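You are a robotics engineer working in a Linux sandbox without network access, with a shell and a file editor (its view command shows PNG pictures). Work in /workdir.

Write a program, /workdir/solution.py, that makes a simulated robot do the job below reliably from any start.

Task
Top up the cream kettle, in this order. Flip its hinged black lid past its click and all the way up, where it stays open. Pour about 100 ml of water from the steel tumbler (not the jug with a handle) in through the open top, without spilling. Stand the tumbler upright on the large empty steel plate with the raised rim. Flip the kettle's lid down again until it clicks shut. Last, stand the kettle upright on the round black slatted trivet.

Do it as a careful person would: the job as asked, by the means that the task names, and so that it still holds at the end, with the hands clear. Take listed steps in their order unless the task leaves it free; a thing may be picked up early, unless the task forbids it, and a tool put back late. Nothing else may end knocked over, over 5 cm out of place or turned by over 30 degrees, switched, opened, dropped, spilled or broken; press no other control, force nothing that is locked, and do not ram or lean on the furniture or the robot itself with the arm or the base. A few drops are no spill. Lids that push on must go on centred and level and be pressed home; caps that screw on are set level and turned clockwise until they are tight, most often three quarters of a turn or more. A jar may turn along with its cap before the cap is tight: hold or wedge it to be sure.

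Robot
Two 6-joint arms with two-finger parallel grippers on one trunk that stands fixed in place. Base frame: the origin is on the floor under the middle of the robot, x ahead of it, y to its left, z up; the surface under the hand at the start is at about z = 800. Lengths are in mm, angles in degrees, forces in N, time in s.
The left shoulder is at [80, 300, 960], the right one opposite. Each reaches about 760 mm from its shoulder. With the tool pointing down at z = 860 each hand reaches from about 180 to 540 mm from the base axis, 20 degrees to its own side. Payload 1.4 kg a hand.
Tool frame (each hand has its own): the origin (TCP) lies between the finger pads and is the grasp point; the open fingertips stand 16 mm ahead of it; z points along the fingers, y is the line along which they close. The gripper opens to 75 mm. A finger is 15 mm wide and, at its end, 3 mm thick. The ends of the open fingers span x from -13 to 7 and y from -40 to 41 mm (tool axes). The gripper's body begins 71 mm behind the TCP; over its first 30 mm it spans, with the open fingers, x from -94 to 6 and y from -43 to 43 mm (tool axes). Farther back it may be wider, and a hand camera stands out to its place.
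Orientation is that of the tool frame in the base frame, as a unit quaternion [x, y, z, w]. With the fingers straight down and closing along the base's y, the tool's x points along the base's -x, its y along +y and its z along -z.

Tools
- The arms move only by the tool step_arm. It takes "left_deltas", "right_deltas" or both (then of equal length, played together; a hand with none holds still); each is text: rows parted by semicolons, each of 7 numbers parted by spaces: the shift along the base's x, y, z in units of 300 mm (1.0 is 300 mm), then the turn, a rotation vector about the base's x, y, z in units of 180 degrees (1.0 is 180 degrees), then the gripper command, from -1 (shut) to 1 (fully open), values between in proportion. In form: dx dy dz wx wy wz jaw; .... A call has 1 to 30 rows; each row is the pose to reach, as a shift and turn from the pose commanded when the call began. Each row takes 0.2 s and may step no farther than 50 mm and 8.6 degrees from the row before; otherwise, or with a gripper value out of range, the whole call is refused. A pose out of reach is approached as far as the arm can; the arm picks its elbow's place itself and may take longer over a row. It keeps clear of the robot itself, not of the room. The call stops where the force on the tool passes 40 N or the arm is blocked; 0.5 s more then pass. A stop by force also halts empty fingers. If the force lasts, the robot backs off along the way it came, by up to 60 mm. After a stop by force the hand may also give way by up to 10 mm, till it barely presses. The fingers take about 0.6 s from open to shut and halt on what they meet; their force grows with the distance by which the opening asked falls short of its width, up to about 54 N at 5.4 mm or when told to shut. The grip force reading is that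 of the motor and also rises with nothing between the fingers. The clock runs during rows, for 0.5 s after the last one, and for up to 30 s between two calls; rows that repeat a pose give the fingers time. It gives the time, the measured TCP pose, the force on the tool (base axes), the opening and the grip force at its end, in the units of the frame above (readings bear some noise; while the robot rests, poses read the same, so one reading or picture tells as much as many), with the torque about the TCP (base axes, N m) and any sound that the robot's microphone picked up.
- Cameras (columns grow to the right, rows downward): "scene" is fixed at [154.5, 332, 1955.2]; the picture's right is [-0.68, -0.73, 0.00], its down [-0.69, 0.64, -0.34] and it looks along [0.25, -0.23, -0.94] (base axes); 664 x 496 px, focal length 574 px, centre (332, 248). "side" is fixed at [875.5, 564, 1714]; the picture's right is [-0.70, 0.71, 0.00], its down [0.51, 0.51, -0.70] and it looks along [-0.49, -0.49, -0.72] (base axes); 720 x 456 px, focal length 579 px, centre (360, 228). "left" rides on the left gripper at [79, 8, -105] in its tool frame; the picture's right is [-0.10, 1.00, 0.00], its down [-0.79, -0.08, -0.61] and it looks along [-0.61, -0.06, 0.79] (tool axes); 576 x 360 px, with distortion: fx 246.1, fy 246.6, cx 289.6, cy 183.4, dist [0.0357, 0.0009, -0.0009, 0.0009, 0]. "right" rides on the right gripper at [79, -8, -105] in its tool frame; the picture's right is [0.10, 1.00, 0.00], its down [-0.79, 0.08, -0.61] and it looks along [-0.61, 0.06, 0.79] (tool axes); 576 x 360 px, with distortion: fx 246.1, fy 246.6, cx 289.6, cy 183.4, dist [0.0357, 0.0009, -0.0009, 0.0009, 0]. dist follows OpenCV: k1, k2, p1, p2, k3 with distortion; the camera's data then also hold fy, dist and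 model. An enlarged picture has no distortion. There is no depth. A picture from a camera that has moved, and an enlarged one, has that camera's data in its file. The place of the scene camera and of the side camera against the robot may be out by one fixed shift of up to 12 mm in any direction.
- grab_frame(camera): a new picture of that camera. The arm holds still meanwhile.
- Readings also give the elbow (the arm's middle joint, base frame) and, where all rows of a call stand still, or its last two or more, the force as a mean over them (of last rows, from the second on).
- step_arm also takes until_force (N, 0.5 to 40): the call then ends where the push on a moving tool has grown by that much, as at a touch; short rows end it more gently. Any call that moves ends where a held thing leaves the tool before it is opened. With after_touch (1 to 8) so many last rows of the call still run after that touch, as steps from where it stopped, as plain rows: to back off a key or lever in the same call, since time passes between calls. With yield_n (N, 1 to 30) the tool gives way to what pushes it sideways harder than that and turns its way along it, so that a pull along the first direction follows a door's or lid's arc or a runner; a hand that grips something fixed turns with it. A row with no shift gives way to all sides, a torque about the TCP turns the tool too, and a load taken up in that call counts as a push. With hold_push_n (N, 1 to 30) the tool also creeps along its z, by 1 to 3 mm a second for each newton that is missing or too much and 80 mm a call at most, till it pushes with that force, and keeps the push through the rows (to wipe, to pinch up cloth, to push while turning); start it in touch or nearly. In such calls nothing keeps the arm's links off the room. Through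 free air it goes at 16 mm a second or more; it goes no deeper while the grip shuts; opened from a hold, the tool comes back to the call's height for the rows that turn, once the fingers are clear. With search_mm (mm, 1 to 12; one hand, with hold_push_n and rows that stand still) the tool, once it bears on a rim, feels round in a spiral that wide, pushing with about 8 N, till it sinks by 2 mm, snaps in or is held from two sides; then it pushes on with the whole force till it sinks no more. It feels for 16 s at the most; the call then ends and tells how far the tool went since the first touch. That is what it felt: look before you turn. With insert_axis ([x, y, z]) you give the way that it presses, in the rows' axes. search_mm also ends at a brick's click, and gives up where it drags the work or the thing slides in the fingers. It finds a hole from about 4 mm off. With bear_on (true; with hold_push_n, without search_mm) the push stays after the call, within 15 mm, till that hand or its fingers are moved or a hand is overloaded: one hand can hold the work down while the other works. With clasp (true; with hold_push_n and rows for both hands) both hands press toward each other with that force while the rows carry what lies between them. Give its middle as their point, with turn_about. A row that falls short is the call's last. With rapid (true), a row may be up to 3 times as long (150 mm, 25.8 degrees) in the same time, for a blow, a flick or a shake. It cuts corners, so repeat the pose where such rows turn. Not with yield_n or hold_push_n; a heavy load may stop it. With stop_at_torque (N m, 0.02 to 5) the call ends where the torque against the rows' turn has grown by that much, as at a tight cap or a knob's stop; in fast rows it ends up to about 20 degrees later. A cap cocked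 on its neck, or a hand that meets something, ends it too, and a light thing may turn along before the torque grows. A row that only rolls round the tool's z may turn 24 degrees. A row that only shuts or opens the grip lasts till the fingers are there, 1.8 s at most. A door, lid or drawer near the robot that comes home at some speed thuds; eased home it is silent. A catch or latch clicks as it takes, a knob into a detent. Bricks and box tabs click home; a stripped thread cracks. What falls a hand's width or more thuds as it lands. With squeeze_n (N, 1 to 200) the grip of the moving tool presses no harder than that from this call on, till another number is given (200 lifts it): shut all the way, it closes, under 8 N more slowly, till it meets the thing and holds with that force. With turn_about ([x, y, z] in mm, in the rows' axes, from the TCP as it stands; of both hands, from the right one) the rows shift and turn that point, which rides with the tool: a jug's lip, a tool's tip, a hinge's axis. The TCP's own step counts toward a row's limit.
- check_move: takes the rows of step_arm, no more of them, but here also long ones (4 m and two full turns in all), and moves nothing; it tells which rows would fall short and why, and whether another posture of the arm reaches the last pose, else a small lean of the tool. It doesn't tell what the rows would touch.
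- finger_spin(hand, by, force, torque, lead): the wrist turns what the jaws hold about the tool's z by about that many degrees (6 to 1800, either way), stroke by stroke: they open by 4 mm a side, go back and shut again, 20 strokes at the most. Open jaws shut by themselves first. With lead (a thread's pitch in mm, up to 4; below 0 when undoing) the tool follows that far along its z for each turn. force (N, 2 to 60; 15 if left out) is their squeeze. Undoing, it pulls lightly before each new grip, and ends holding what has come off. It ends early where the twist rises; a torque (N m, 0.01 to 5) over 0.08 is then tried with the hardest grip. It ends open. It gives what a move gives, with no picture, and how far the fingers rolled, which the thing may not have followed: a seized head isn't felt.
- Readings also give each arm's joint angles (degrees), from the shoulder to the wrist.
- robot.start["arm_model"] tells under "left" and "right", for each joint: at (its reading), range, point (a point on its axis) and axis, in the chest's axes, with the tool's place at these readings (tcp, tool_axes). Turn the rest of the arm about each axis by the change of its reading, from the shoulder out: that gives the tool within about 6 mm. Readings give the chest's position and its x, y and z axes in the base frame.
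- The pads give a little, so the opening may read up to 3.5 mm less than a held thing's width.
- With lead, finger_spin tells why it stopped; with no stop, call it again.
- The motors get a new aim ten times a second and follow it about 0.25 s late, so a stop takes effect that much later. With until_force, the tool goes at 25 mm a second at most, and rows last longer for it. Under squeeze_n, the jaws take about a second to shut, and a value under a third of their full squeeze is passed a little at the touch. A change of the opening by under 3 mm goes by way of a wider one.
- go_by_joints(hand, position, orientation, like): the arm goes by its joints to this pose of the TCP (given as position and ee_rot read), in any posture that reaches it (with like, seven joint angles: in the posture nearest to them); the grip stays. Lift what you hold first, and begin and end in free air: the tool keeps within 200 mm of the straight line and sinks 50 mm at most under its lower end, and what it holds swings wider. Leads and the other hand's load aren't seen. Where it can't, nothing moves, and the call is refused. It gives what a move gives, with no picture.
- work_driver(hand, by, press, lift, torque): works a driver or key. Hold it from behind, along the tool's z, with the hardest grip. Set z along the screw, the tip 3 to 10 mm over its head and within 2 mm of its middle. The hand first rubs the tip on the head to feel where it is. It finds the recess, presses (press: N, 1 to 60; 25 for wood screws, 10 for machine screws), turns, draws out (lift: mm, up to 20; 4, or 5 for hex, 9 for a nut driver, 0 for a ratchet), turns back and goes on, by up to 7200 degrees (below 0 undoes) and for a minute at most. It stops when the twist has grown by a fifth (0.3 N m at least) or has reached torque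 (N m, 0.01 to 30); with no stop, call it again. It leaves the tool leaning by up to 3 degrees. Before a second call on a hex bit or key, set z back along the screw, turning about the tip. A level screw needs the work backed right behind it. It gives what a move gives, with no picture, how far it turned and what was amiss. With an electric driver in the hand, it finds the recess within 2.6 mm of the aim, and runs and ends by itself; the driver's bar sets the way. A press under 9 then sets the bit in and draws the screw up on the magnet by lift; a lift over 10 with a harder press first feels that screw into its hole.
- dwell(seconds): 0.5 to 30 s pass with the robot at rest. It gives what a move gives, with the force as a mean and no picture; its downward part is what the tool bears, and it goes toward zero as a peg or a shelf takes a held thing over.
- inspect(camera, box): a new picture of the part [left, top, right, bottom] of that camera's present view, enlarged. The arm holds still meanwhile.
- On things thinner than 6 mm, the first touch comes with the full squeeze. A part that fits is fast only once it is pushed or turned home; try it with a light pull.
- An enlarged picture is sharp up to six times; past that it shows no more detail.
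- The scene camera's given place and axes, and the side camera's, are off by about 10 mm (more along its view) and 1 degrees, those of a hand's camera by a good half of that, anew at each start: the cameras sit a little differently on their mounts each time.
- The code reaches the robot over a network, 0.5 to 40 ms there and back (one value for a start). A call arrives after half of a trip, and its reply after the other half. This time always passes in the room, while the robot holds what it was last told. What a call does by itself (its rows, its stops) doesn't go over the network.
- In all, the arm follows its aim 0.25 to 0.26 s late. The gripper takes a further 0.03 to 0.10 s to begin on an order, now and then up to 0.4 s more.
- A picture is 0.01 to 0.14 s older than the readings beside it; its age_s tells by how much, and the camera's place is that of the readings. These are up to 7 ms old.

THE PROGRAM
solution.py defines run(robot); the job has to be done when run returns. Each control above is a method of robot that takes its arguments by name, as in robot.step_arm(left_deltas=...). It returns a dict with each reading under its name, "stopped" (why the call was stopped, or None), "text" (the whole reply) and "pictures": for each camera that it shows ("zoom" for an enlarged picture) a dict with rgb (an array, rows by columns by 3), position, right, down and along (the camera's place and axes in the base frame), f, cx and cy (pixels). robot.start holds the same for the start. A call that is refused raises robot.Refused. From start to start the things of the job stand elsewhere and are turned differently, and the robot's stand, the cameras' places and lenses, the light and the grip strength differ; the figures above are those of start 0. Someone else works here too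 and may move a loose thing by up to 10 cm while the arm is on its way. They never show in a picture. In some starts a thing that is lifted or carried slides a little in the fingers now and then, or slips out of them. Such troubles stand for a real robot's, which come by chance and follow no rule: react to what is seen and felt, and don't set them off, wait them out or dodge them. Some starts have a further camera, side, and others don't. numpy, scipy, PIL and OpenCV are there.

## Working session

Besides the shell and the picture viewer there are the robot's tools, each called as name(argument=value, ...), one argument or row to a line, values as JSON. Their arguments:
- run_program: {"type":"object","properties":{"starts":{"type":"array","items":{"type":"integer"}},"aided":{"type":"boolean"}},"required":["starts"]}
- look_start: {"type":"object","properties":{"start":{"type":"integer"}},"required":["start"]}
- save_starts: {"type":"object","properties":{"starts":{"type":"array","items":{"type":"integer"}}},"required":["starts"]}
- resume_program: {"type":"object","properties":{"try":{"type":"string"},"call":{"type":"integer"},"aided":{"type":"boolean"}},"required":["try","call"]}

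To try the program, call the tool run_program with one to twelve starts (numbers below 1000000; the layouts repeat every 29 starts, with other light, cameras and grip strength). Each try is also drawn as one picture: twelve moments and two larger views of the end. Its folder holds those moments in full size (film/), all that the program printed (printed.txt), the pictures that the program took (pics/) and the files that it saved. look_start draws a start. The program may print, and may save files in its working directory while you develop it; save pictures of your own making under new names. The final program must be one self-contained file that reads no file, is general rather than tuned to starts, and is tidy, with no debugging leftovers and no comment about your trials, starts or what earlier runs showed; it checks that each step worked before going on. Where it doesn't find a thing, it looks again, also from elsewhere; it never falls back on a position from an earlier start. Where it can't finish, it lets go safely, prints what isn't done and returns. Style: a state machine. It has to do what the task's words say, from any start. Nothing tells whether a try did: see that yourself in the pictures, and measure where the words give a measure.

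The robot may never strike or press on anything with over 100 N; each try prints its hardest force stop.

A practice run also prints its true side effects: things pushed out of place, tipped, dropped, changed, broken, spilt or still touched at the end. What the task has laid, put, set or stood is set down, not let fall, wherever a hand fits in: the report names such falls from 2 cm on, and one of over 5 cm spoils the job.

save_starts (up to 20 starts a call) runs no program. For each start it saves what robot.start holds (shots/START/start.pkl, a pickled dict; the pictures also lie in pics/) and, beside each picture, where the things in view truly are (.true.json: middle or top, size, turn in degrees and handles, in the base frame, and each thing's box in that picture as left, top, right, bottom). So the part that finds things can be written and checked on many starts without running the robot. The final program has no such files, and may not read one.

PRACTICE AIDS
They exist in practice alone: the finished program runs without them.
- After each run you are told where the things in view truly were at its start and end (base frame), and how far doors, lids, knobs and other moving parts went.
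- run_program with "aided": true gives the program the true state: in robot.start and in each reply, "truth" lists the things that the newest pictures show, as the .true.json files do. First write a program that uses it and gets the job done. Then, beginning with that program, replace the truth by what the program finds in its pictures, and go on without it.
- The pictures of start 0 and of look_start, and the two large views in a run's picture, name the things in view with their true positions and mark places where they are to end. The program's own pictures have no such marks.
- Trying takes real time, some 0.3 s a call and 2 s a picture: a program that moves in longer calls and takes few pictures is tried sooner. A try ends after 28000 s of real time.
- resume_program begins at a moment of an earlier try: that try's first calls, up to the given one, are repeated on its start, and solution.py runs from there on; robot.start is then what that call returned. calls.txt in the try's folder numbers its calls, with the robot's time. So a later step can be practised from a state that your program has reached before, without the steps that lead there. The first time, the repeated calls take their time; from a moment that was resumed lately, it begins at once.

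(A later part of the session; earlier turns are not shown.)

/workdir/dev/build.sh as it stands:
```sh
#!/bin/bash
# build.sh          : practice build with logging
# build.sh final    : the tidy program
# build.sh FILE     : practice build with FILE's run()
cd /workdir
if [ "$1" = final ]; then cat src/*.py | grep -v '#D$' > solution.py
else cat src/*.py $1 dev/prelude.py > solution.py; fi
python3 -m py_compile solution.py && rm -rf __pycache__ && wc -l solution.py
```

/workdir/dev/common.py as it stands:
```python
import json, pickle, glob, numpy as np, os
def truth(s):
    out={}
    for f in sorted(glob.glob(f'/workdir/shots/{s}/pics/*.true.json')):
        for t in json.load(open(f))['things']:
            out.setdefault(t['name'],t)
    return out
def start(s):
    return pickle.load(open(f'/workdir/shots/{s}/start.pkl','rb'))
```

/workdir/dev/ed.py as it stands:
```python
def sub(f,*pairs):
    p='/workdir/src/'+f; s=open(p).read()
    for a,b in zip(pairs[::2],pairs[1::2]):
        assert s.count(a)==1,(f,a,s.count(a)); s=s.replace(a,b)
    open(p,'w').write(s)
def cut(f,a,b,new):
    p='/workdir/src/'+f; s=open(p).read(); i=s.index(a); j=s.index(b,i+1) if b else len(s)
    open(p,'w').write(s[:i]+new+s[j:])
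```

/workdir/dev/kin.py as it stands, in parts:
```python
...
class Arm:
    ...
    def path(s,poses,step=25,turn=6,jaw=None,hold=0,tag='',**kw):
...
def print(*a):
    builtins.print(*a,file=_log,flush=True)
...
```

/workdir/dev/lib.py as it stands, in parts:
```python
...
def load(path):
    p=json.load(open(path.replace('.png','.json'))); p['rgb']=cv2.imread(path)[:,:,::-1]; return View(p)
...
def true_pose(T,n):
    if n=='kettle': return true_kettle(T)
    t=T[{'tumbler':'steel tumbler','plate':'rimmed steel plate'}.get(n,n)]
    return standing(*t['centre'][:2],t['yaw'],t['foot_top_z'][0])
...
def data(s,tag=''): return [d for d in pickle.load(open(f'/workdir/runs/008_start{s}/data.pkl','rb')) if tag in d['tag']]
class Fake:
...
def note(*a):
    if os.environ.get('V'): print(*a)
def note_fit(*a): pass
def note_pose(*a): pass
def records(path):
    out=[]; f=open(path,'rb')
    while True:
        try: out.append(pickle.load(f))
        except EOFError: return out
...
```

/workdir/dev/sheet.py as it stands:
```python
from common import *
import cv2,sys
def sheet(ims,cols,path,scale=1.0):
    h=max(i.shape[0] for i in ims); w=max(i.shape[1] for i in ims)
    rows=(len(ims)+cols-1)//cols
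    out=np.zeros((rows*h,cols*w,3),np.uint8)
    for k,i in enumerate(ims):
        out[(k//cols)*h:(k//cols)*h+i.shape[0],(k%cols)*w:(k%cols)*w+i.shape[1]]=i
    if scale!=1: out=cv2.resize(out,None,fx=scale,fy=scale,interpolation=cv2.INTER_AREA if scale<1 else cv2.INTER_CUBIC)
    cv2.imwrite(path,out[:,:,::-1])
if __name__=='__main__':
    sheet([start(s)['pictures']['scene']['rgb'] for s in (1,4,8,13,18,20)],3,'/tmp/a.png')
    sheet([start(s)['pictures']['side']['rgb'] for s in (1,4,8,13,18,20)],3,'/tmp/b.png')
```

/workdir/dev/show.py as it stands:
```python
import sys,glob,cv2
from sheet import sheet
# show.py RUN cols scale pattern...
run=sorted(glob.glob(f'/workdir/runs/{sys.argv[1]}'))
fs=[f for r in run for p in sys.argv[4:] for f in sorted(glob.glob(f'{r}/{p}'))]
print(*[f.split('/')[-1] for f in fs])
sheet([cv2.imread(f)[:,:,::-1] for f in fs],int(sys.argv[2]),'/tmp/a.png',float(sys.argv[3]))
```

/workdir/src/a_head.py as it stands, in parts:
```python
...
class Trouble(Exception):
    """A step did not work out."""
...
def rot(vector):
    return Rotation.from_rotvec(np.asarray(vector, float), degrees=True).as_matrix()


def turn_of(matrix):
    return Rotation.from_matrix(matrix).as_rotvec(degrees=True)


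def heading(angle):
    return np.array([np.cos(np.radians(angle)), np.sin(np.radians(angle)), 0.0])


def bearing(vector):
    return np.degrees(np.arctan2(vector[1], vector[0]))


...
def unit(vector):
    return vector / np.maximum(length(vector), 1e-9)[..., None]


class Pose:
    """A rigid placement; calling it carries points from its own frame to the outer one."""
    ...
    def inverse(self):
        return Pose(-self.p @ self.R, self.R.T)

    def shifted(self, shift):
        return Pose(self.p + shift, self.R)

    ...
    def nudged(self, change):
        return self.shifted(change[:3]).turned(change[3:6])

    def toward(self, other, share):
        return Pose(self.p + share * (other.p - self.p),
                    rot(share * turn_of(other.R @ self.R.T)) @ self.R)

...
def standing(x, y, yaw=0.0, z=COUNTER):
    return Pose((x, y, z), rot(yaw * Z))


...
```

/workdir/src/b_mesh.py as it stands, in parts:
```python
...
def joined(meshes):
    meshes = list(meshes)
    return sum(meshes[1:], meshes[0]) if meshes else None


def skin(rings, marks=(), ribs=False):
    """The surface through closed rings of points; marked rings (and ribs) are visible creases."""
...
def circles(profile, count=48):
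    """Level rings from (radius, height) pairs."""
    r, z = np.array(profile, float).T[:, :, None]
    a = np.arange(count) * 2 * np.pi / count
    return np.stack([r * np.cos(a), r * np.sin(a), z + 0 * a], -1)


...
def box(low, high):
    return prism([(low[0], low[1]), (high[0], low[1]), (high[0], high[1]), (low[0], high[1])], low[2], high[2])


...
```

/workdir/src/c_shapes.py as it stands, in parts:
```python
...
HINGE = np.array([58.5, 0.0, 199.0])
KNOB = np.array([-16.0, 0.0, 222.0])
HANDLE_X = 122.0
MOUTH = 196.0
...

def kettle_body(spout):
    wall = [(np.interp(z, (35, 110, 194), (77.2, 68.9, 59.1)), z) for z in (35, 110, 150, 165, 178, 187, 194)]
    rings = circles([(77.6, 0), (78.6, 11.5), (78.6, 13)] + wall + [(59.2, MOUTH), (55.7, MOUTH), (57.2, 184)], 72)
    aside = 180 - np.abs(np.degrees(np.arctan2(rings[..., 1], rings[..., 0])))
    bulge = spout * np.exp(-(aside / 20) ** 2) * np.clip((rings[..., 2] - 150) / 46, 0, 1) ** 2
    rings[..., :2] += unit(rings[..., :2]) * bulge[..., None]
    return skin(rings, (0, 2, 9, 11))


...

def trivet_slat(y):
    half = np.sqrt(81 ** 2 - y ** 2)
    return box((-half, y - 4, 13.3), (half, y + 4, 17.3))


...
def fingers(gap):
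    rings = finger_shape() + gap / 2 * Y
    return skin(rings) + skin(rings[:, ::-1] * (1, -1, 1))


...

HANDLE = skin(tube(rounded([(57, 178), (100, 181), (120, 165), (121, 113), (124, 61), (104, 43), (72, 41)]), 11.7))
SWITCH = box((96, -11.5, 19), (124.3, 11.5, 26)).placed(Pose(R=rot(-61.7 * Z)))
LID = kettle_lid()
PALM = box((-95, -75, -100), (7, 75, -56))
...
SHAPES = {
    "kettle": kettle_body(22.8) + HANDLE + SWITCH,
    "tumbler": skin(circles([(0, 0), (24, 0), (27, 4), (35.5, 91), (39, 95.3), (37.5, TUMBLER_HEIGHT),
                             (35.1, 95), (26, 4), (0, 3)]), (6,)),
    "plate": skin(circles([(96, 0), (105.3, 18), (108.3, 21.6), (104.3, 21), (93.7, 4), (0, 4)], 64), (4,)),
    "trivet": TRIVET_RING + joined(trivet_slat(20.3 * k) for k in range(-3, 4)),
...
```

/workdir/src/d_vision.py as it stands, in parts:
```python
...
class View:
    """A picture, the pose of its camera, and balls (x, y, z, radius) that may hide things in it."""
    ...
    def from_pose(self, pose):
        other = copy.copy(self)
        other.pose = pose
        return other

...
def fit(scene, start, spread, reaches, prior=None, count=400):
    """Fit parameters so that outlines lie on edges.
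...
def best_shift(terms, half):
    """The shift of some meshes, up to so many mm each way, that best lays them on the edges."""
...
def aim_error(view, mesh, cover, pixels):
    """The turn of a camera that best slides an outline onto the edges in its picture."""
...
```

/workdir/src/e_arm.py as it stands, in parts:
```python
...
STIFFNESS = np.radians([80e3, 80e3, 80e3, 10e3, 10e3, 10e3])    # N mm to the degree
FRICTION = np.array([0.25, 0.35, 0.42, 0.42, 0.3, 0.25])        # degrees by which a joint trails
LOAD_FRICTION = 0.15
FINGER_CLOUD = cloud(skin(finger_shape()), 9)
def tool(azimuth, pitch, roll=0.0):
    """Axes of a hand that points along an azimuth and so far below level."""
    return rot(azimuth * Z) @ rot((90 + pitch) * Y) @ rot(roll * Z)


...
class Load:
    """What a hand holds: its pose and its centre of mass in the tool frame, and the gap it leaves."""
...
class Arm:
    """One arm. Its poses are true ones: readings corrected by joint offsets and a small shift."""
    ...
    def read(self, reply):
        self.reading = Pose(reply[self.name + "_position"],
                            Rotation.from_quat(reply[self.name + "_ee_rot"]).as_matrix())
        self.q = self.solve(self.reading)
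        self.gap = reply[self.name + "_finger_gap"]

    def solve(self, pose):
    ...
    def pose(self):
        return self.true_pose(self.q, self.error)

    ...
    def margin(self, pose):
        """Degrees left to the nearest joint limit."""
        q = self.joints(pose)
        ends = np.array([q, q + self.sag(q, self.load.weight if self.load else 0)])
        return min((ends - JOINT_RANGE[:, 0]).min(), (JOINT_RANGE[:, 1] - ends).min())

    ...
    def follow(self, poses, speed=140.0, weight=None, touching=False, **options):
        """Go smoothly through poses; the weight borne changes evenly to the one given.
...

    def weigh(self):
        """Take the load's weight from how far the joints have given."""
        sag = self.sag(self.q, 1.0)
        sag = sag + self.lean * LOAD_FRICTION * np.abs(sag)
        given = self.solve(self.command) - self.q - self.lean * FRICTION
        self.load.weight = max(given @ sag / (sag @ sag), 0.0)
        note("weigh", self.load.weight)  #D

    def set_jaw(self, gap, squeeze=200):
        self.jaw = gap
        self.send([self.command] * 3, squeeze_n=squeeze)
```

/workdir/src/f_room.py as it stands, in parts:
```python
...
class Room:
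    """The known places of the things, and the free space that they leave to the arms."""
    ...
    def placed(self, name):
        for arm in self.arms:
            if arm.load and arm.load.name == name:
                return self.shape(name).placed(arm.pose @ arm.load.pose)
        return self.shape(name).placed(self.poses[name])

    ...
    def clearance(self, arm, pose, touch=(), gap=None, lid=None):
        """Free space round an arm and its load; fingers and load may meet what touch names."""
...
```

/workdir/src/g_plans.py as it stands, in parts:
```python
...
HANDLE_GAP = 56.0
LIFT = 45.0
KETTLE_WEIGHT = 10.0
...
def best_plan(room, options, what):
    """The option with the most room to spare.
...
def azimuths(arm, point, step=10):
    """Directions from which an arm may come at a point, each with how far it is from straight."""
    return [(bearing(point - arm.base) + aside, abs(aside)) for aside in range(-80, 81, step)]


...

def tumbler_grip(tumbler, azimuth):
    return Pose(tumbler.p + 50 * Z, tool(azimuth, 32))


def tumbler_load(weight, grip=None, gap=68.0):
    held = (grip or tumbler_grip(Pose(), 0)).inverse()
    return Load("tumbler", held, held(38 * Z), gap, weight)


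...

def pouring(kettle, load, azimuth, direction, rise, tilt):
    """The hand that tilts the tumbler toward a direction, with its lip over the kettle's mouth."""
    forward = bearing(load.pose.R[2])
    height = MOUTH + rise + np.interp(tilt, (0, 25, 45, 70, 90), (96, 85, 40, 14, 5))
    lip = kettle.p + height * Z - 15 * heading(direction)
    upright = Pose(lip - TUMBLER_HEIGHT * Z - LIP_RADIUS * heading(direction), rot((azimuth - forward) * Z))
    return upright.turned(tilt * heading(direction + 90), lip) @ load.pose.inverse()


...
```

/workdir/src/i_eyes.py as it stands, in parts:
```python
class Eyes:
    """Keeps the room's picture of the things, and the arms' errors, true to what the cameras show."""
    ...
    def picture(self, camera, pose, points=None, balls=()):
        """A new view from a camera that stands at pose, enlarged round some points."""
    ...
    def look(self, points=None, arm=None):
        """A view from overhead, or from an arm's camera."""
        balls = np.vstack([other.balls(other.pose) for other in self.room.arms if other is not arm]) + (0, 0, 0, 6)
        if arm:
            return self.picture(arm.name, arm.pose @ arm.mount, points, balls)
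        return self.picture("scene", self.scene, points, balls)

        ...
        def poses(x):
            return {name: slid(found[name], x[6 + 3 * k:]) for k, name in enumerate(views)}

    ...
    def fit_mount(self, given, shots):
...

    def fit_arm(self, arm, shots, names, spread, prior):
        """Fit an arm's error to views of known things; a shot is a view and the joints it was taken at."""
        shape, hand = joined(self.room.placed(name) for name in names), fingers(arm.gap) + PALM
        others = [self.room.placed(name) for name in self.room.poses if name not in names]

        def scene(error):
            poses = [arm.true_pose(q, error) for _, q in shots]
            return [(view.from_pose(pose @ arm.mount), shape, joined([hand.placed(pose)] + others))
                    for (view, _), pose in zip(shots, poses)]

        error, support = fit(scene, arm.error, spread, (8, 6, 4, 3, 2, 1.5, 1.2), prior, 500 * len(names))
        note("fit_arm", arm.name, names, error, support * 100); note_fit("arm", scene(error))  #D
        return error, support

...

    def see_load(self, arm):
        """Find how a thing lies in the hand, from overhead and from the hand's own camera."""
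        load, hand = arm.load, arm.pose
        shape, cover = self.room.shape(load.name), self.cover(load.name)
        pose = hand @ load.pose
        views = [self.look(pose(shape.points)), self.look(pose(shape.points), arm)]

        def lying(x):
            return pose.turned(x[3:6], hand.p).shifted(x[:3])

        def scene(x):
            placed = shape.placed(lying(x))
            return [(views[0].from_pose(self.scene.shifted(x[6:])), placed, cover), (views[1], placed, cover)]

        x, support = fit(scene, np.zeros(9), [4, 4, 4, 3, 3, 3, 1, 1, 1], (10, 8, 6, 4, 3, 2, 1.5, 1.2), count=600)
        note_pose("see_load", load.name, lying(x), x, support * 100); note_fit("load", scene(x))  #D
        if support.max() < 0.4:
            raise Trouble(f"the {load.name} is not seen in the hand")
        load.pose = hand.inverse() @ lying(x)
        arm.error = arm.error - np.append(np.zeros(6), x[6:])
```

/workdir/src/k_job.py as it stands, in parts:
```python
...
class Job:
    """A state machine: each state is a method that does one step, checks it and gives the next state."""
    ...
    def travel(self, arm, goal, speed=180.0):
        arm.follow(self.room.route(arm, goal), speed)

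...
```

View /tmp/a.png

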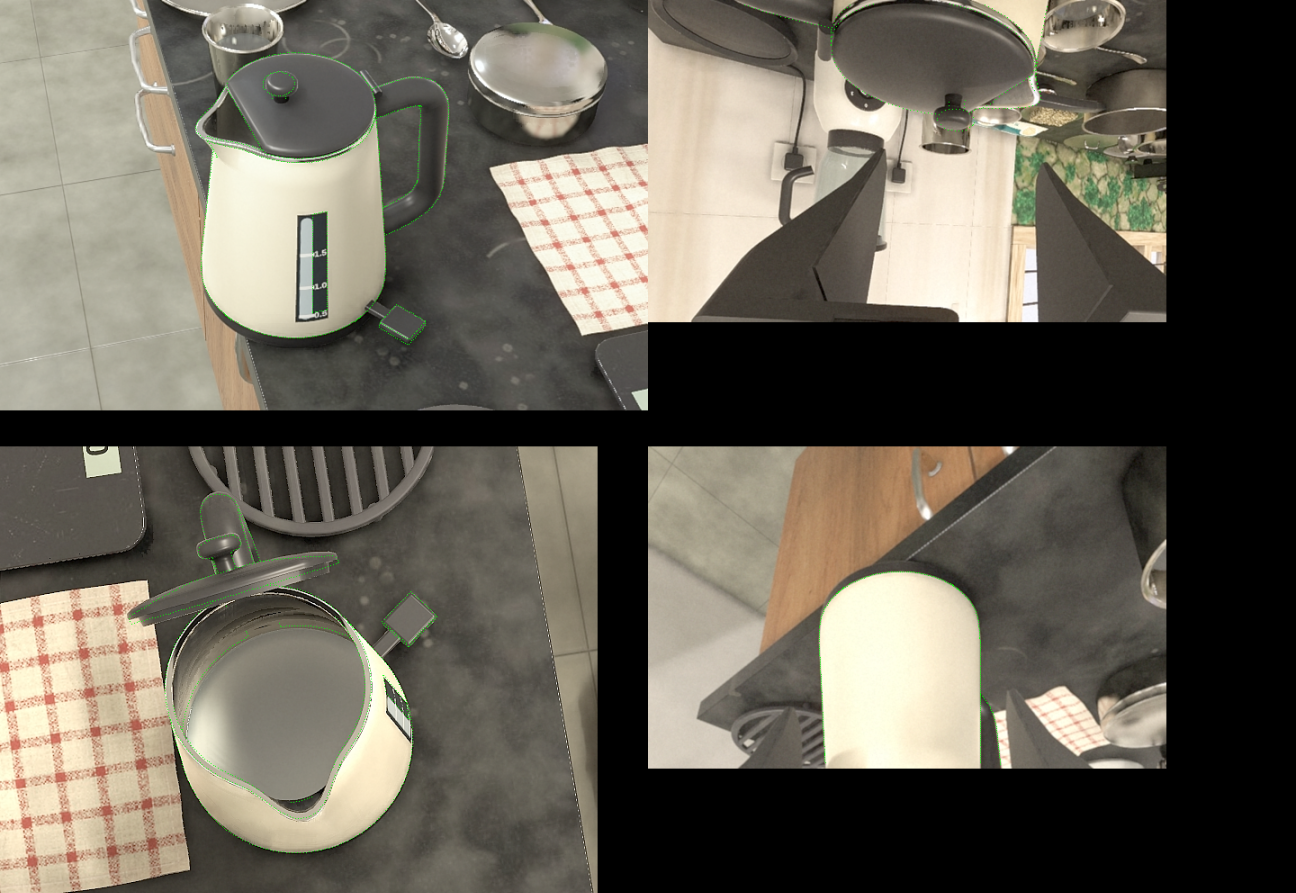

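```bash
cd /workdir/dev && python3 - <<'E'
from ed import *
cut('c_shapes.py','def kettle_body','def trivet_slat','''def kettle_radius(z):
    return np.interp(z, (16.4, 35, 110, 193), (78.6, 77.6, 69.2, 59.2))


def kettle_body(spout):
    wall = [(kettle_radius(z), z) for z in (16.4, 35, 110, 150, 165, 178, 187, 193, MOUTH)]
    rings = circles([(70, 0)] + wall + [(55.7, MOUTH), (57.2, 184), (0, 149)], 72)
    aside = 180 - np.abs(np.degrees(np.arctan2(rings[..., 1], rings[..., 0])))
    bulge = spout * np.exp(-(aside / 18) ** 2) * np.clip((rings[..., 2] - 149) / 47, 0, 1) ** 2
    rings[..., :2] += unit(rings[..., :2]) * bulge[..., None]
    return skin(rings, (1, 8))


def kettle_window():
    corners = np.array([(x, 0.5 - kettle_radius(z), z) for x, z in ((-14.3, 45), (14.3, 45), (14.3, 146), (-14.3, 146))])
    return skin(np.array([corners, 0 * corners + corners.mean(0)]), (0,))


def kettle_lid():
    dome = circles([(0, 192), (52, 192), (52, 197), (59, 197), (58, 201), (40, 205.5), (20, 209), (0, 209.5)])
    dome[..., 0] = np.maximum(dome[..., 0], -43.0)
    knob = circles([(5, 205), (5, 218.2), (9.7, 218.7), (11.7, 221.2), (11.7, 223.5), (8.7, 226.5), (0, 227.5)], 24)
    return skin(dome) + skin(knob + KNOB[0] * X)


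''')
sub('c_shapes.py','[-16.0, 0.0, 222.0]','[-15.5, 0.0, 222.5]','[(57, 178), (100, 181), (120, 165), (121, 113), (124, 61), (104, 43), (72, 41)]), 11.7','[(57, 177), (101, 182), (121, 165), (122.6, 113), (126, 60), (105, 42), (72, 37)]), 11.5',
'box((96, -11.5, 19), (124.3, 11.5, 26)).placed(Pose(R=rot(-61.7','box((97.4, -12, 19), (125.7, 12, 26)).placed(Pose(R=rot(-60.2','kettle_body(22.8) + HANDLE','kettle_body(21.3) + kettle_window() + HANDLE')
cut('i_eyes.py','    def fit_arm','    def see_load','''    def camera_pose(self, arm, view):
        """Where a hand's camera stood, from the things in its view, and the support for that."""
        hand = (fingers(arm.gap) + PALM).placed(arm.mount.inverse())
        things = joined(self.room.placed(name) for name in self.room.poses)

        def scene(change):
            camera = view.pose.nudged(change)
            return [(view.from_pose(camera), things, hand.placed(camera))]

        turn = aim_error(view, self.room.placed("kettle"), hand.placed(view.pose), 42)
        turn, _ = fit(lambda x: scene(np.append(np.zeros(3), x)), turn, (4, 4, 4), (12, 9, 6), np.zeros(3), 2000)
        change, support = fit(scene, [0, 0, 0, *turn], [5] * 3 + [4] * 3, (8, 6, 4, 3, 2, 2), np.zeros(6), 2000)
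        note("camera", arm.name, change, support * 100); note_fit("camera", scene(change))  #D
        return view.pose.nudged(change), support[0]

    def calibrate_joints(self, arm, sightings):
        """Find an arm's joint offsets from its camera's true poses; a sighting is (joints, pose)."""
        target = self.room.poses["kettle"](100 * Z)

        def misses(error):
            rows = [error[:6] / 3, error[6:] / 2]
            for q, seen in sightings:
                camera = arm.true_pose(q, error) @ arm.mount
                rows += [turn_of(camera.R @ seen.R.T) / 0.5, (camera.inverse()(target) - seen.inverse()(target)) / 2]
            return np.concatenate(rows)

        arm.error = arm.offsets = least_squares(misses, np.zeros(9), loss="soft_l1").x
        note("offsets", arm.name, arm.error, "rest", np.abs(misses(arm.error)[9:].reshape(-1, 6)).max(0) * [.5, .5, .5, 2, 2, 2])  #D

    def sight(self, arm, name):
        """Trim an arm's error by a close look at the thing that it is about to take."""
        shape, cover = self.room.placed(name), self.cover(name)
        view = self.look(shape.points, arm)
        shift, support = fit(lambda x: [(view, shape.placed(Pose(x)), cover)], best_shift([(view, shape, cover)], 18),
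                             (1.5, 1.5, 1.5), (2.5, 1.5, 1.2, 1), np.zeros(3), 700)
        note("sight", arm.name, name, shift, support * 100); note_fit("sight", [(view, shape.placed(Pose(shift)), cover)])  #D
        if support[0] < 0.45:
            raise Trouble(f"the {name} is not where it was")
        arm.error = arm.error - np.append(np.zeros(6), shift)

''')
E
cat > /tmp/t.py <<'E'
import sys; sys.path.insert(0,'/workdir/dev')
from lib import *
os.environ['V']='1'
for s in (1,8):
    D=pickle.load(open(f'../runs/009_start{s}/data.pkl','rb')); st=start(s); arms=[Arm(Fake(st),n) for n in('left','right')]; room=Room(arms); room.poses={n:true_pose(truth(s),n) for n in SHAPES}; E=Eyes(Fake(st),room)
    for a in arms:
        g=a.first_reading.inverse()@E.frames[a.name].pose
        a.mount=E.fit_mount(g,[(View(d['pic']).from_pose(g),fingers(d['gap']),PALM) for d in D if d['tag']==a.name+':fingers'])
        E.calibrate_joints(a,[(d['q'],E.camera_pose(a,View(d['pic']).from_pose(a.true_pose(d['q'],a.error)@a.mount))[0]) for d in D if d['tag']==a.name+':view'])
np.set_printoptions(precision=2)
for run in ('011_start24','009_start1','009_start8'):
  R=[r for r in records(f'../runs/{run}/replies.pkl') if r[1] in('start','step_arm')]; M=records(f'../runs/{run}/moves.pkl')
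  for h in('left','right'):
    a=Arm(Fake(R[0][3]),h); c=a.reading; rows=[]
    for (n,_,kw,r),m in zip(R[1:],M):
        if h+'_deltas' not in kw: continue
        d=np.array(kw[h+'_deltas'].split(';')[-1].split(),float); c=Pose(c.p+d[:3]*300,rot(d[3:6]*180)@c.R); a.read(r)
        if n<74: rows.append((a.solve(c)-a.q,m[4],m[5]*(n<65)+m[5]*.6*(n>=65)))
    e,l,sg=map(np.array,zip(*rows)); out=[]
    for j in range(6):
        A=np.c_[np.ones(len(e)),l[:,j],sg[:,j],l[:,j]*abs(sg[:,j])]; x=np.linalg.lstsq(A,e[:,j],rcond=1e-2)[0]; out.append([*x,(e[:,j]-A@x).std()])
    out=np.array(out).T; print(run,h[0],'bias',out[0],'fric',out[1],'rms',out[4],*(('w',out[2],'lf',out[3]) if sg.any() else ()))
E
python3 /tmp/t.py | sed 's/  */ /g'
```

```text
mount [ 6. -2.6 0.3 0.1 0.1 -0.2] [95.9 90.1]
camera left [ 2.9 7.1 -7.1 0.1 3.4 -0.4] [70.4]
camera left [ 1.3 7.8 2.2 1.4 3.3 -0.4] [64.4]
camera left [ 4.1 5. -4.8 2.4 3.6 -0.5] [57.1]
offsets left [ 1.2 1.7 -1.6 3.4 1.5 1.1 0.4 -0.1 0.9] rest [0.2 0.5 0.1 1.6 2.9 1.4]
mount [ 9. -0.6 -13.3 -0.1 -0. -0.1] [94.1 92.8]
camera right [-0.7 -3.3 -4.8 1.9 3.3 -0.3] [52.1]
camera right [ 6.3 -9. -4.5 0.8 2.1 0.8] [63.1]
camera right [ 5.9 -0.9 2.5 -0.2 3.9 -1.5] [52.5]
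offsets right [-1.4 1. -0.6 2.2 -2. 0.2 1.3 0.2 0.7] rest [0.1 1.1 1.5 3.1 4.1 6.8]
mount [-4.9 1.7 0.9 0.3 0.3 -0.1] [94.9 92.7]
camera left [-6.5 5.9 4.8 -1. -0.4 1.4] [68.2]
camera left [-5.8 -4.2 -5. -2.3 -1.1 1.6] [72.5]
camera left [-2.2 -3.9 9.8 -3.5 0.2 1.2] [72.4]
offsets left [-0.1 -0.8 0.7 -1.9 0.3 -2.1 -2.2 1. -0.3] rest [0.4 0.6 0.5 1.2 2.5 7.6]
mount [ 0.6 0.7 -5.3 0. -0. -0.2] [96. 92.9]
camera right [ 0.2 2.9 -8.3 1.5 4.1 -1.7] [70.4]
camera right [-1.9 -0.5 3.4 0.1 2.2 -2.4] [82.5]
camera right [ 6.2 3.8 0. -0.4 1.1 -2.5] [76.8]
offsets right [-0.2 1.1 -1. 2. 0.5 2.6 2.2 0.1 0.2] rest [0.3 0.2 0.3 1. 1.6 5.6]
011_start24 l bias [-0.08 0.24 -0.13 0.04 0.03 -0. ] fric [0.01 0.23 0.41 0.43 0.09 0.12] rms [0.24 0.17 0.33 0.34 0.32 0.27] w [0. 2.85 2.18 2.15 4.21 1.34] lf [ 0. 1.47 -0.26 -0.05 1.8 1.34]
011_start24 r bias [ 0.03 0.18 -0.3 0.15 -0.25 -0.02] fric [0.01 0.48 0.48 0.4 0.22 0.23] rms [0.3 0.34 0.33 0.4 0.69 0.26]
009_start1 l bias [ 0.16 0.22 -0.23 -0.08 -0.14 0.23] fric [0.57 0.44 0.61 0.49 0.35 0.47] rms [0.24 0.22 0.18 0.22 0.33 0.1 ]
009_start1 r bias [ 0.51 0.28 -0.23 -0.01 0.37 0.19] fric [-0.05 0.26 0.54 0.54 0.21 0.2 ] rms [0.26 0.18 0.23 0.28 0.28 0.23]
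009_start8 l bias [-0.38 0.07 0. 0.17 -0.2 -0.05] fric [-0.06 0.21 0.37 0.3 0.18 0.22] rms [0.15 0.14 0.19 0.16 0.19 0.12]
009_start8 r bias [ 0.04 0.13 -0.08 0.06 0.08 -0.33] fric [0.16 0.27 0.46 0.35 0.28 0.42] rms [0.39 0.1 0.15 0.17 0.33 0.21]
```

```bash
cd /workdir/dev && python3 - <<'E'
from ed import *
sub('e_arm.py','[0.25, 0.35, 0.42, 0.42, 0.3, 0.25])        ','[0.12, 0.25, 0.35, 0.32, 0.17, 0.17])       ','LOAD_FRICTION = 0.15','LOAD_FRICTION = 0.06',
'    def weigh(','''    def creep(self, start, goal, speed=50.0):
        """Go along a line in legs, each of which makes up for the error of the one before."""
        for share in (0.4, 0.75, 1.0):
            self.follow([start.toward(goal, share)], speed)

    def weigh(''')
E
cat > /tmp/x.py <<'E'
WAY,SPEED,RISE=-45,35,25
def run(robot):
    job=Job(robot); L,R=job.arms; room=job.room; eyes=job.eyes
    L.error=np.r_[1.4,.6,.4,.4,2.4,.3,2.9,-.7,2.4]; R.error=np.r_[-1.5,2.5,-1.9,4.4,0,1.3,0,0,0]
    room.poses=dict(kettle=standing(524,14.8,-82),tumbler=standing(542,171),plate=standing(450,414),trivet=standing(480,-210,90)); room.lid=74.6
    L.jaw=0; L.load=tumbler_load(2.3,gap=74); L.lean=np.array([0,-1,-1,0,0,0.])
    tilted=lambda t: pouring(room.poses['kettle'],L.load,-72,-72+WAY,RISE,t)
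    note([(round(L.margin(tilted(t))),round(room.clearance(L,tilted(t)))) for t in (25,45,55,68)])
    job.travel(L,tilted(25),110); L.creep(tilted(25),tilted(35),60)
    for t in (48,58,66):
        L.follow([tilted(t)],SPEED); note_pose('tilt','tumbler',L.pose@L.load.pose)
        eyes.picture('side',eyes.frames['side'].pose if 'side' in eyes.frames else None,box((470,-30,950),(620,110,1100)).points)
    robot.dwell(seconds=2)
    L.follow([tilted(t) for t in (55,45,35,25)],90)
    robot.grab_frame(camera='side')
_E=Eyes.__init__
def _init(s,robot,room):
    robot.start['pictures']={c:robot.grab_frame(camera=c)['pictures'][c] for c in('scene','side')}; _E(s,robot,room)
Eyes.__init__=_init
E
./build.sh /tmp/x.py
```

```text
1479 solution.py
```

resume_program(
  try="011_start24",
  call=55,
  aided=true,
)

```text
start 24: the program ran to its end; ended at 125 s after 15 calls; force stops 0; side effects: tumbler is still touched; picture: runs/012_start24/film.png
truly, at the start (base frame, mm): kettle lid middle [521.0, 17.0, 999.0], turned to -0.0 degrees (shut 0.0, open 82.0); steel tumbler middle [542.0, 171.0, 848.0], turned -22.0 degrees; kettle middle [520.0, -11.0, 898.0], turned -90.0 degrees; rimmed steel plate middle [450.0, 414.0, 811.0], turned -87.0 degrees; trivet middle [480.0, -210.0, 809.0], turned -90.0 degrees; kitchen scale tare button middle [629.0, -270.0, 819.0], slid to -0.0 (shut 0.0, open 2.0); spoon middle [632.0, 345.0, 809.0], turned -88.0 degrees; kettle switch middle [423.0, -35.0, 822.0], turned to -0.0 degrees (shut 0.0, open 14.0); school tiffin box lid middle [685.0, 175.0, 852.0], turned -90.0 degrees; school tiffin box middle [685.0, 175.0, 828.0], turned -90.0 degrees; kitchen scale middle [715.0, -215.0, 809.0], turned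 -90.0 degrees; noodle saucepan middle [699.0, 432.0, 846.0], turned -87.0 degrees; fork middle [748.0, 315.0, 811.0], turned -90.0 degrees; masala cup middle [805.0, 375.0, 811.0], turned -90.0 degrees; checked dish cloth middle [714.0, -7.0, 802.0], its own corners [[610.0, 95.0, 804.0], [612.0, -111.0, 801.0], [819.0, -107.0, 801.0], [815.0, 95.0, 801.0]], 100% lying open
truly, at the end (base frame, mm): kettle lid middle [531.0, -27.0, 1055.0], turned to 74.4 degrees (shut 0.0, open 82.0); steel tumbler middle [551.0, 54.0, 1077.0], turned -75.0 degrees; kettle middle [528.0, -13.0, 898.0], turned -82.0 degrees; rimmed steel plate middle [450.0, 414.0, 811.0], turned -87.0 degrees; trivet middle [480.0, -210.0, 809.0], turned -90.0 degrees; school tiffin box lid middle [685.0, 175.0, 852.0], turned -90.0 degrees; kettle switch middle [436.0, -50.0, 822.0], turned to 0.0 degrees (shut 0.0, open 14.0); school tiffin box middle [685.0, 175.0, 828.0], turned -90.0 degrees; checked dish cloth middle [714.0, -7.0, 802.0], its own corners [[610.0, 95.0, 804.0], [612.0, -111.0, 801.0], [819.0, -107.0, 801.0], [815.0, 95.0, 801.0]], 100% lying open; blender speed dial middle [842.0, 25.0, 885.0], turned to 0.0 degrees (shut 0.0, open 120.0); spoon middle [632.0, 345.0, 809.0], turned -88.0 degrees; blender jug middle [935.0, 0.0, 1053.0], turned -90.0 degrees; blender lid middle [935.0, 25.0, 1162.0], turned -90.0 degrees; fork middle [748.0, 315.0, 811.0], turned -90.0 degrees; steel water jug middle [885.0, 187.0, 876.0], turned -140.0 degrees; kitchen scale middle [715.0, -215.0, 809.0], turned -90.0 degrees
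truly, parts that move: kettle lid turns from 0 (shut) to 82 (open) degrees: -0 at the start, -0 to 80.8 on the way, 74.4 at the end; kitchen scale tare button slides from 0 (shut) to 2 (open) mm: -0 at the start, -0 to -0 on the way, -0 at the end; kettle switch turns from 0 (shut) to 14 (open) degrees: -0 at the start, -0 to -0 on the way, 0 at the end; blender speed dial turns from 0 (shut) to 120 (open) degrees: 0 at the start, 0 to 0 on the way, 0 at the end
```

```bash
cd /workdir && cut -c1-200 runs/012*/log.txt | sed 's/  */ /g'; cd dev; python3 show.py '012*' 2 0.8 'pics/*zoom.png' 'pics/01[5-9]_side.png' 'pics/02?_side.png'
```

```text
[2 102s] [(4, 32), (22, 25), (24, 21), (29, 9)]
[3 107s] mv l [ 552.2 75.8 1084.4] e [-3.1 -0.4 4.1] [-0.3 -0.5 -0.3] F [-2.3 1. -2.8] gap 74.1 w 2.3
[4 108s] mv l [ 557.7 76.7 1064.4] e [ 1.8 -0.7 -10.8] [ 0.4 1.2 -0. ] F [ 5.4 -2.1 0.3] gap 74.1 w 2.3
[5 109s] mv l [ 556.5 78.7 1072.2] e [-0.1 0.1 1.4] [-0.1 -0.4 -0.1] F [12.3 -4.7 4.1] gap 74.1 w 2.3
[6 111s] mv l [ 556.5 78.7 1072.3] e [-0.4 -0.8 4.7] [-0.4 -0.6 -0.1] F [-1.8 1.2 -4.1] gap 74.1 w 2.3
[7 114s] mv l [ 557.2 83.4 1051.4] e [-0.7 2.1 -3.9] [1. 0.4 0.3] F [-2.5 2.1 -4.7] gap 72.8 w 2.3
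[7 114s] tilt tumbler [ 573.6 117.2 1018.4 -60.4 48.7] TRUE [557. 71. 973. -72. 32.]
[9 117s] mv l [ 557.4 79.6 1055.1] e [-0.3 -1.3 -0.2] [-0.5 0.6 -0.3] F [ 5.5 -2.5 -0.1] gap 72.8 w 2.3
[9 117s] tilt tumbler [ 576.6 117. 1028.1 -55.8 57.3] TRUE [558. 68. 973. -71. 40.]
[11 119s] mv l [ 557.7 79.1 1052.7] e [ 0.8 -0.3 -2.5] [ 0.3 -0.4 -0.3] F [ 6.4 -4.2 -0.2] gap 72.8 w 2.3
[11 119s] tilt tumbler [ 578.7 119.8 1032.7 -49. 66.4] TRUE [560. 66. 967. -72. 46.]
[14 125s] mv l [ 554.3 77.1 1082.4] e [-1. 0.9 2.1] [0.3 0.2 0.6] F [-4.6 1.9 -6.3] gap 72.4 w 2.3
[15 125s] END cpu 0.7
080_zoom.png 082_zoom.png 084_zoom.png
```

View /tmp/a.png

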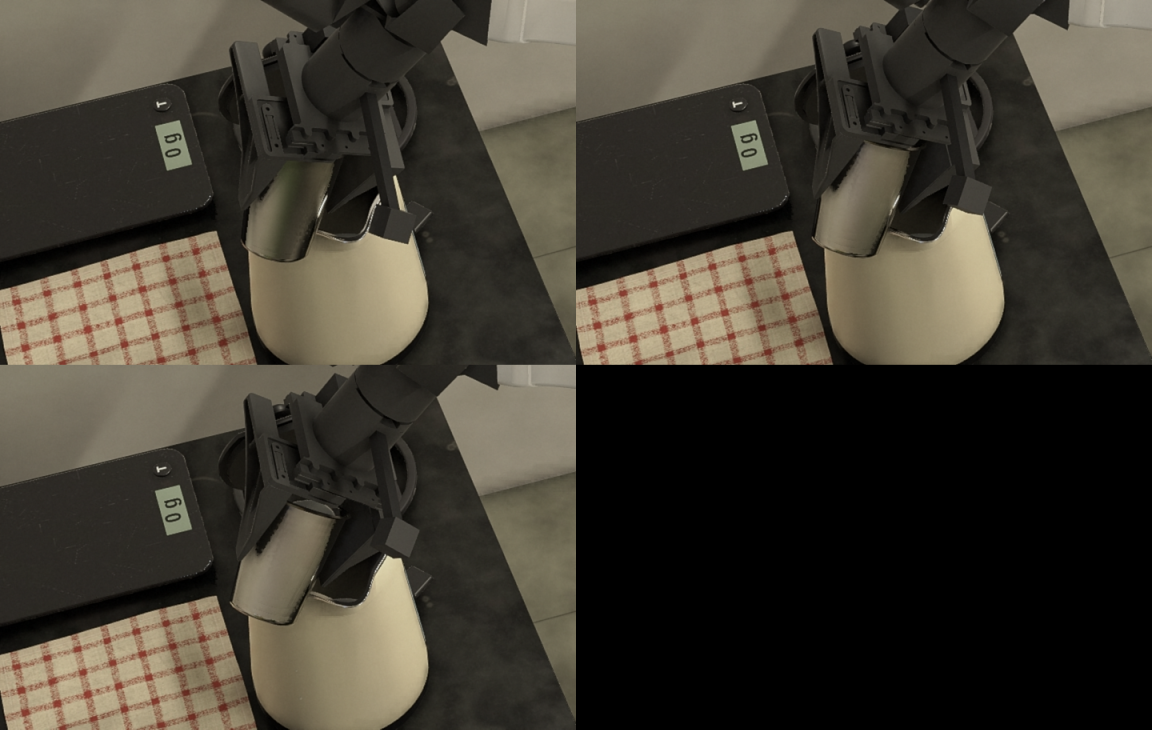

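```bash
cd /workdir/dev && python3 - <<'E'
from ed import *
cut('g_plans.py','def tumbler_grip','def pouring','''def tumbler_grip(azimuth):
    """A hand that pinches the tumbler's wall on its left, one finger inside; in the tumbler's frame.

    The rim is wider than the jaws open, so the tumbler cannot be held firmly round its body.
    """
    return Pose(R=rot(azimuth * Z)) @ Pose((0.0, 35.0, 86.0), rot(-4 * X) @ tool(0, 42))


def above_rim(pose):
    return pose.shifted(48 * Z - 20 * heading(bearing(pose.R[:, 2])))


def tumbler_load(weight, gap=5.0):
    held = tumbler_grip(0).inverse()
    return Load("tumbler", held, held(38 * Z), gap, weight)


def plan_tumbler(room, arm, foot):
    """The azimuth from which an arm takes the tumbler from a place, or sets it down there."""
    def options():
        for azimuth, aside in azimuths(arm, foot, 8):
            grip = tumbler_grip(azimuth).shifted(foot)
            checks = [(pose, 30, dict(touch=["tumbler", "plate", "counter"], gap=RIM_GAP))
                      for pose in (grip, above_rim(grip), grip.shifted(120 * Z))]
            yield 0.1 * aside + 0.3 * max(abs(azimuth) - 40, 0), arm, checks, azimuth

    return best_plan(room, options(), "reach the tumbler's place")


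''')
sub('g_plans.py','LIFT = 45.0','RIM_GAP = 36.0\nLIFT = 45.0','    forward = bearing(load.pose.R[2])\n','','(azimuth - forward) * Z','azimuth * Z')
E
cat > /tmp/x.py <<'E'
WAY,SPEED,RISE=-110,35,25
def run(robot):
    job=Job(robot); L,R=job.arms; room=job.room; eyes=job.eyes
    L.offsets=L.error=np.r_[1.4,.6,.4,.4,2.4,.3,0,0,0]; R.error=np.r_[-1.5,2.5,-1.9,4.4,0,1.3,0,0,0]
    L.mount=(L.reading.inverse()@eyes.frames['left'].pose).nudged(np.r_[12.1,16.6,-8.3,.4,.1,-.1]); eyes.scene=eyes.scene.nudged(np.r_[-7.6,4.3,-23.3,.3,.9,-.4])
    room.poses=dict(kettle=standing(524,14.8,-82),tumbler=standing(542,171),plate=standing(450,414),trivet=standing(480,-210,90)); room.lid=74.6
    g=tumbler_grip(-20).shifted(room.poses['tumbler'].p); near=above_rim(g)
    job.travel(L,near); eyes.sight(L,'tumbler'); L.jaw=RIM_GAP; L.follow([near]); L.creep(near,g); note_pose('at','tumbler',g)
    L.set_jaw(0); note_pose('grip','tumbler',g)
    L.load=tumbler_load(0,L.gap); L.follow([g.shifted(50*Z)],45,weight=2.3); eyes.see_load(L)
    tilted=lambda t: pouring(room.poses['kettle'],L.load,AZ,AZ+WAY,RISE,t)
    best=[]
    for AZ in range(-100,0,10): best.append((round(min(min(L.margin(tilted(t)),room.clearance(L,tilted(t))) for t in (30,45,55,68))),AZ))
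    note(best); AZ=max(best)[1]
    job.travel(L,tilted(30),110); L.follow([tilted(35)],60)
    for t in (48,58,66):
        L.follow([tilted(t)],SPEED); note_pose('tilt','tumbler',L.pose@L.load.pose)
        eyes.picture('side',eyes.frames['side'].pose,box((470,-30,950),(620,110,1100)).points)
    robot.dwell(seconds=2); eyes.see_load(L)
    L.follow([tilted(t) for t in (55,45,35,30)],90)
    robot.grab_frame(camera='side')
_E=Eyes.__init__
def _init(s,robot,room):
    robot.start['pictures']={c:robot.grab_frame(camera=c)['pictures'][c] for c in('scene','side','left')}; _E(s,robot,room)
Eyes.__init__=_init
E
./build.sh /tmp/x.py
```

```text
1488 solution.py
```

resume_program(
  try="011_start24",
  call=44,
  aided=true,
)

```text
start 24: the program ran to its end; ended at 121 s after 26 calls; force stops 0; side effects: tumbler is still touched; picture: runs/013_start24/film.png
truly, at the start (base frame, mm): kettle lid middle [521.0, 17.0, 999.0], turned to -0.0 degrees (shut 0.0, open 82.0); steel tumbler middle [542.0, 171.0, 848.0], turned -22.0 degrees; kettle middle [520.0, -11.0, 898.0], turned -90.0 degrees; rimmed steel plate middle [450.0, 414.0, 811.0], turned -87.0 degrees; trivet middle [480.0, -210.0, 809.0], turned -90.0 degrees; kitchen scale tare button middle [629.0, -270.0, 819.0], slid to -0.0 (shut 0.0, open 2.0); spoon middle [632.0, 345.0, 809.0], turned -88.0 degrees; kettle switch middle [423.0, -35.0, 822.0], turned to -0.0 degrees (shut 0.0, open 14.0); school tiffin box lid middle [685.0, 175.0, 852.0], turned -90.0 degrees; school tiffin box middle [685.0, 175.0, 828.0], turned -90.0 degrees; kitchen scale middle [715.0, -215.0, 809.0], turned -90.0 degrees; noodle saucepan middle [699.0, 432.0, 846.0], turned -87.0 degrees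; fork middle [748.0, 315.0, 811.0], turned -90.0 degrees; masala cup middle [805.0, 375.0, 811.0], turned -90.0 degrees; checked dish cloth middle [714.0, -7.0, 802.0], its own corners [[610.0, 95.0, 804.0], [612.0, -111.0, 801.0], [819.0, -107.0, 801.0], [815.0, 95.0, 801.0]], 100% lying open
truly, at the end (base frame, mm): kettle lid middle [528.0, -9.0, 1046.0], turned to 54.9 degrees (shut 0.0, open 82.0); steel tumbler middle [576.0, 59.0, 1078.0], turned -36.0 degrees; kettle middle [528.0, -13.0, 898.0], turned -82.0 degrees; rimmed steel plate middle [450.0, 414.0, 811.0], turned -87.0 degrees; trivet middle [480.0, -210.0, 809.0], turned -90.0 degrees; school tiffin box lid middle [685.0, 175.0, 852.0], turned -90.0 degrees; school tiffin box middle [685.0, 175.0, 828.0], turned -90.0 degrees; kettle switch middle [436.0, -50.0, 822.0], turned to 0.0 degrees (shut 0.0, open 14.0); checked dish cloth middle [714.0, -7.0, 802.0], its own corners [[610.0, 95.0, 804.0], [612.0, -111.0, 801.0], [819.0, -107.0, 801.0], [815.0, 95.0, 801.0]], 100% lying open; blender speed dial middle [842.0, 25.0, 885.0], turned to 0.0 degrees (shut 0.0, open 120.0); blender lid middle [935.0, 25.0, 1162.0], turned -90.0 degrees; blender jug middle [935.0, 0.0, 1053.0], turned -90.0 degrees; spoon middle [632.0, 345.0, 809.0], turned -88.0 degrees; fork middle [748.0, 315.0, 811.0], turned -90.0 degrees; steel water jug middle [885.0, 187.0, 876.0], turned -140.0 degrees; blender middle [935.0, 25.0, 875.0], turned -90.0 degrees
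truly, parts that move: kettle lid turns from 0 (shut) to 82 (open) degrees: -0 at the start, -0 to 80.8 on the way, 54.9 at the end; kitchen scale tare button slides from 0 (shut) to 2 (open) mm: -0 at the start, -0 to -0 on the way, -0 at the end; kettle switch turns from 0 (shut) to 14 (open) degrees: -0 at the start, -0 to -0 on the way, 0 at the end; blender speed dial turns from 0 (shut) to 120 (open) degrees: 0 at the start, 0 to 0 on the way, 0 at the end
```

```bash
cd /workdir && cut -c1-240 runs/013*/log.txt | sed 's/  */ /g'; cd dev; python3 show.py '013*' 3 0.6 'f*sight*' 'f*load*' "pics/$(ls ../runs/013*/pics | grep zoom.png | tail -4 | head -1)"
```

```text
[4 92s] mv l [537.6 211.4 935.7] e [ 2. -0.5 1.7] [ 0. -0.6 0.2] F [-4.5 0.7 -1.3] gap 75.1 w 
[5 92s] sight left tumbler [-1.1 1.8 -2.4] [78.]
[6 93s] mv l [538. 210.9 936.7] e [ 2.4 -1. 2.7] [ 0.1 -0.6 -0.3] F [ 1.1 -1.2 0.3] gap 36.0 w 
[7 95s] mv l [540.2 208.7 913.1] e [-2.8 -0. -1.7] [-0.3 0.6 -0.1] F [-0.5 -0.7 2.3] gap 36.0 w 
[8 96s] mv l [548.1 206. 896.3] e [-1.3 0.1 -1.7] [-0.1 0.4 -0. ] F [-2.4 0.7 0.2] gap 36.0 w 
[9 97s] mv l [553.9 203.9 886.5] e [-0.1 -0. 0.5] [0.2 0.2 0. ] F [-4.8 1.6 1. ] gap 36.0 w 
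[9 97s] at tumbler [554. 203.9 886. 164.4 131.9] TRUE [542. 171. 800. -22. 0.]
[10 99s] mv l [555.2 200.2 889.3] e [ 1.3 -3.7 3.3] [-1. -0.2 -0.1] F [-3.4 0.9 2.4] gap 8.8 w 
[10 99s] grip tumbler [554. 203.9 886. 164.4 131.9] TRUE [547. 171. 799. -21. 3.]
[11 101s] mv l [553.8 206.3 926. ] e [ -0.2 2.4 -10. ] [ 1.4 0.6 -0. ] F [-0.3 -0.7 -4.6] gap 8.2 w 2.3
[13 101s] see_load tumbler [552.3 189.5 831.5 -19.1 11. ] [ 3.4 0.7 -3.4 8.7 -5. 0.9 0.5 0.1 0.1] [80.9 69.6] TRUE [546. 180. 826. -21. 9.]
[13 101s] [(-12, -100), (-12, -90), (-12, -80), (-12, -70), (-12, -60), (1, -50), (7, -40), (14, -30), (10, -20), (3, -10)]
[14 105s] mv l [ 573.9 77.6 1131.2] e [-0.5 1.8 7.5] [-0.7 -0.5 0.2] F [-6.7 4. -7.2] gap 8.2 w 2.3
[15 106s] mv l [ 574.6 73. 1112.6] e [ 2.3 -1. -5.3] [ 0.3 0.7 -0.4] F [ 4.1 -1. 0. ] gap 8.2 w 2.3
[16 110s] mv l [ 565.6 67.5 1103.6] e [ 0.4 -0.6 -1.3] [0. 0.1 0.3] F [ 5.1 -2.6 0.2] gap 8.2 w 2.3
[16 110s] tilt tumbler [ 609.9 86.3 1020.5 -36. 48. ] TRUE [578. 63. 983. -38. 47.]
[18 112s] mv l [ 558.4 62. 1106.7] e [ 0.1 -0.4 4.1] [-0.4 -0.7 -0.2] F [ 4. -2.6 0.1] gap 8.2 w 2.3
[18 112s] tilt tumbler [ 614.3 88.7 1033.4 -39.3 58.3] TRUE [580. 63. 989. -42. 57.]
[20 114s] mv l [ 552.9 57.4 1103.5] e [0.7 0.2 4. ] [ 0. -0.6 0.2] F [ 5.1 -2.7 0.5] gap 7.8 w 2.3
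[20 114s] tilt tumbler [ 615.8 91.2 1039.4 -41.5 66.5] TRUE [579. 63. 992. -44. 65.]
[24 117s] see_load tumbler [ 613.6 90.8 1040.4 -42.4 66.2] [-2.4 0.6 1.3 -0. 0.3 -0.9 -0.2 1. 0.1] [87.3 80.7] TRUE [579. 62. 992. -44. 65.]
[25 120s] mv l [ 573.4 75.3 1128.9] e [-2.6 0.8 7.1] [-0.3 -1.3 -0.7] F [-6.9 3.9 -4. ] gap 7.5 w 2.3
[26 120s] END cpu 1.58
f005_sight0.png f013_load0.png f013_load1.png f024_load0.png f024_load1.png 080_zoom.png
```

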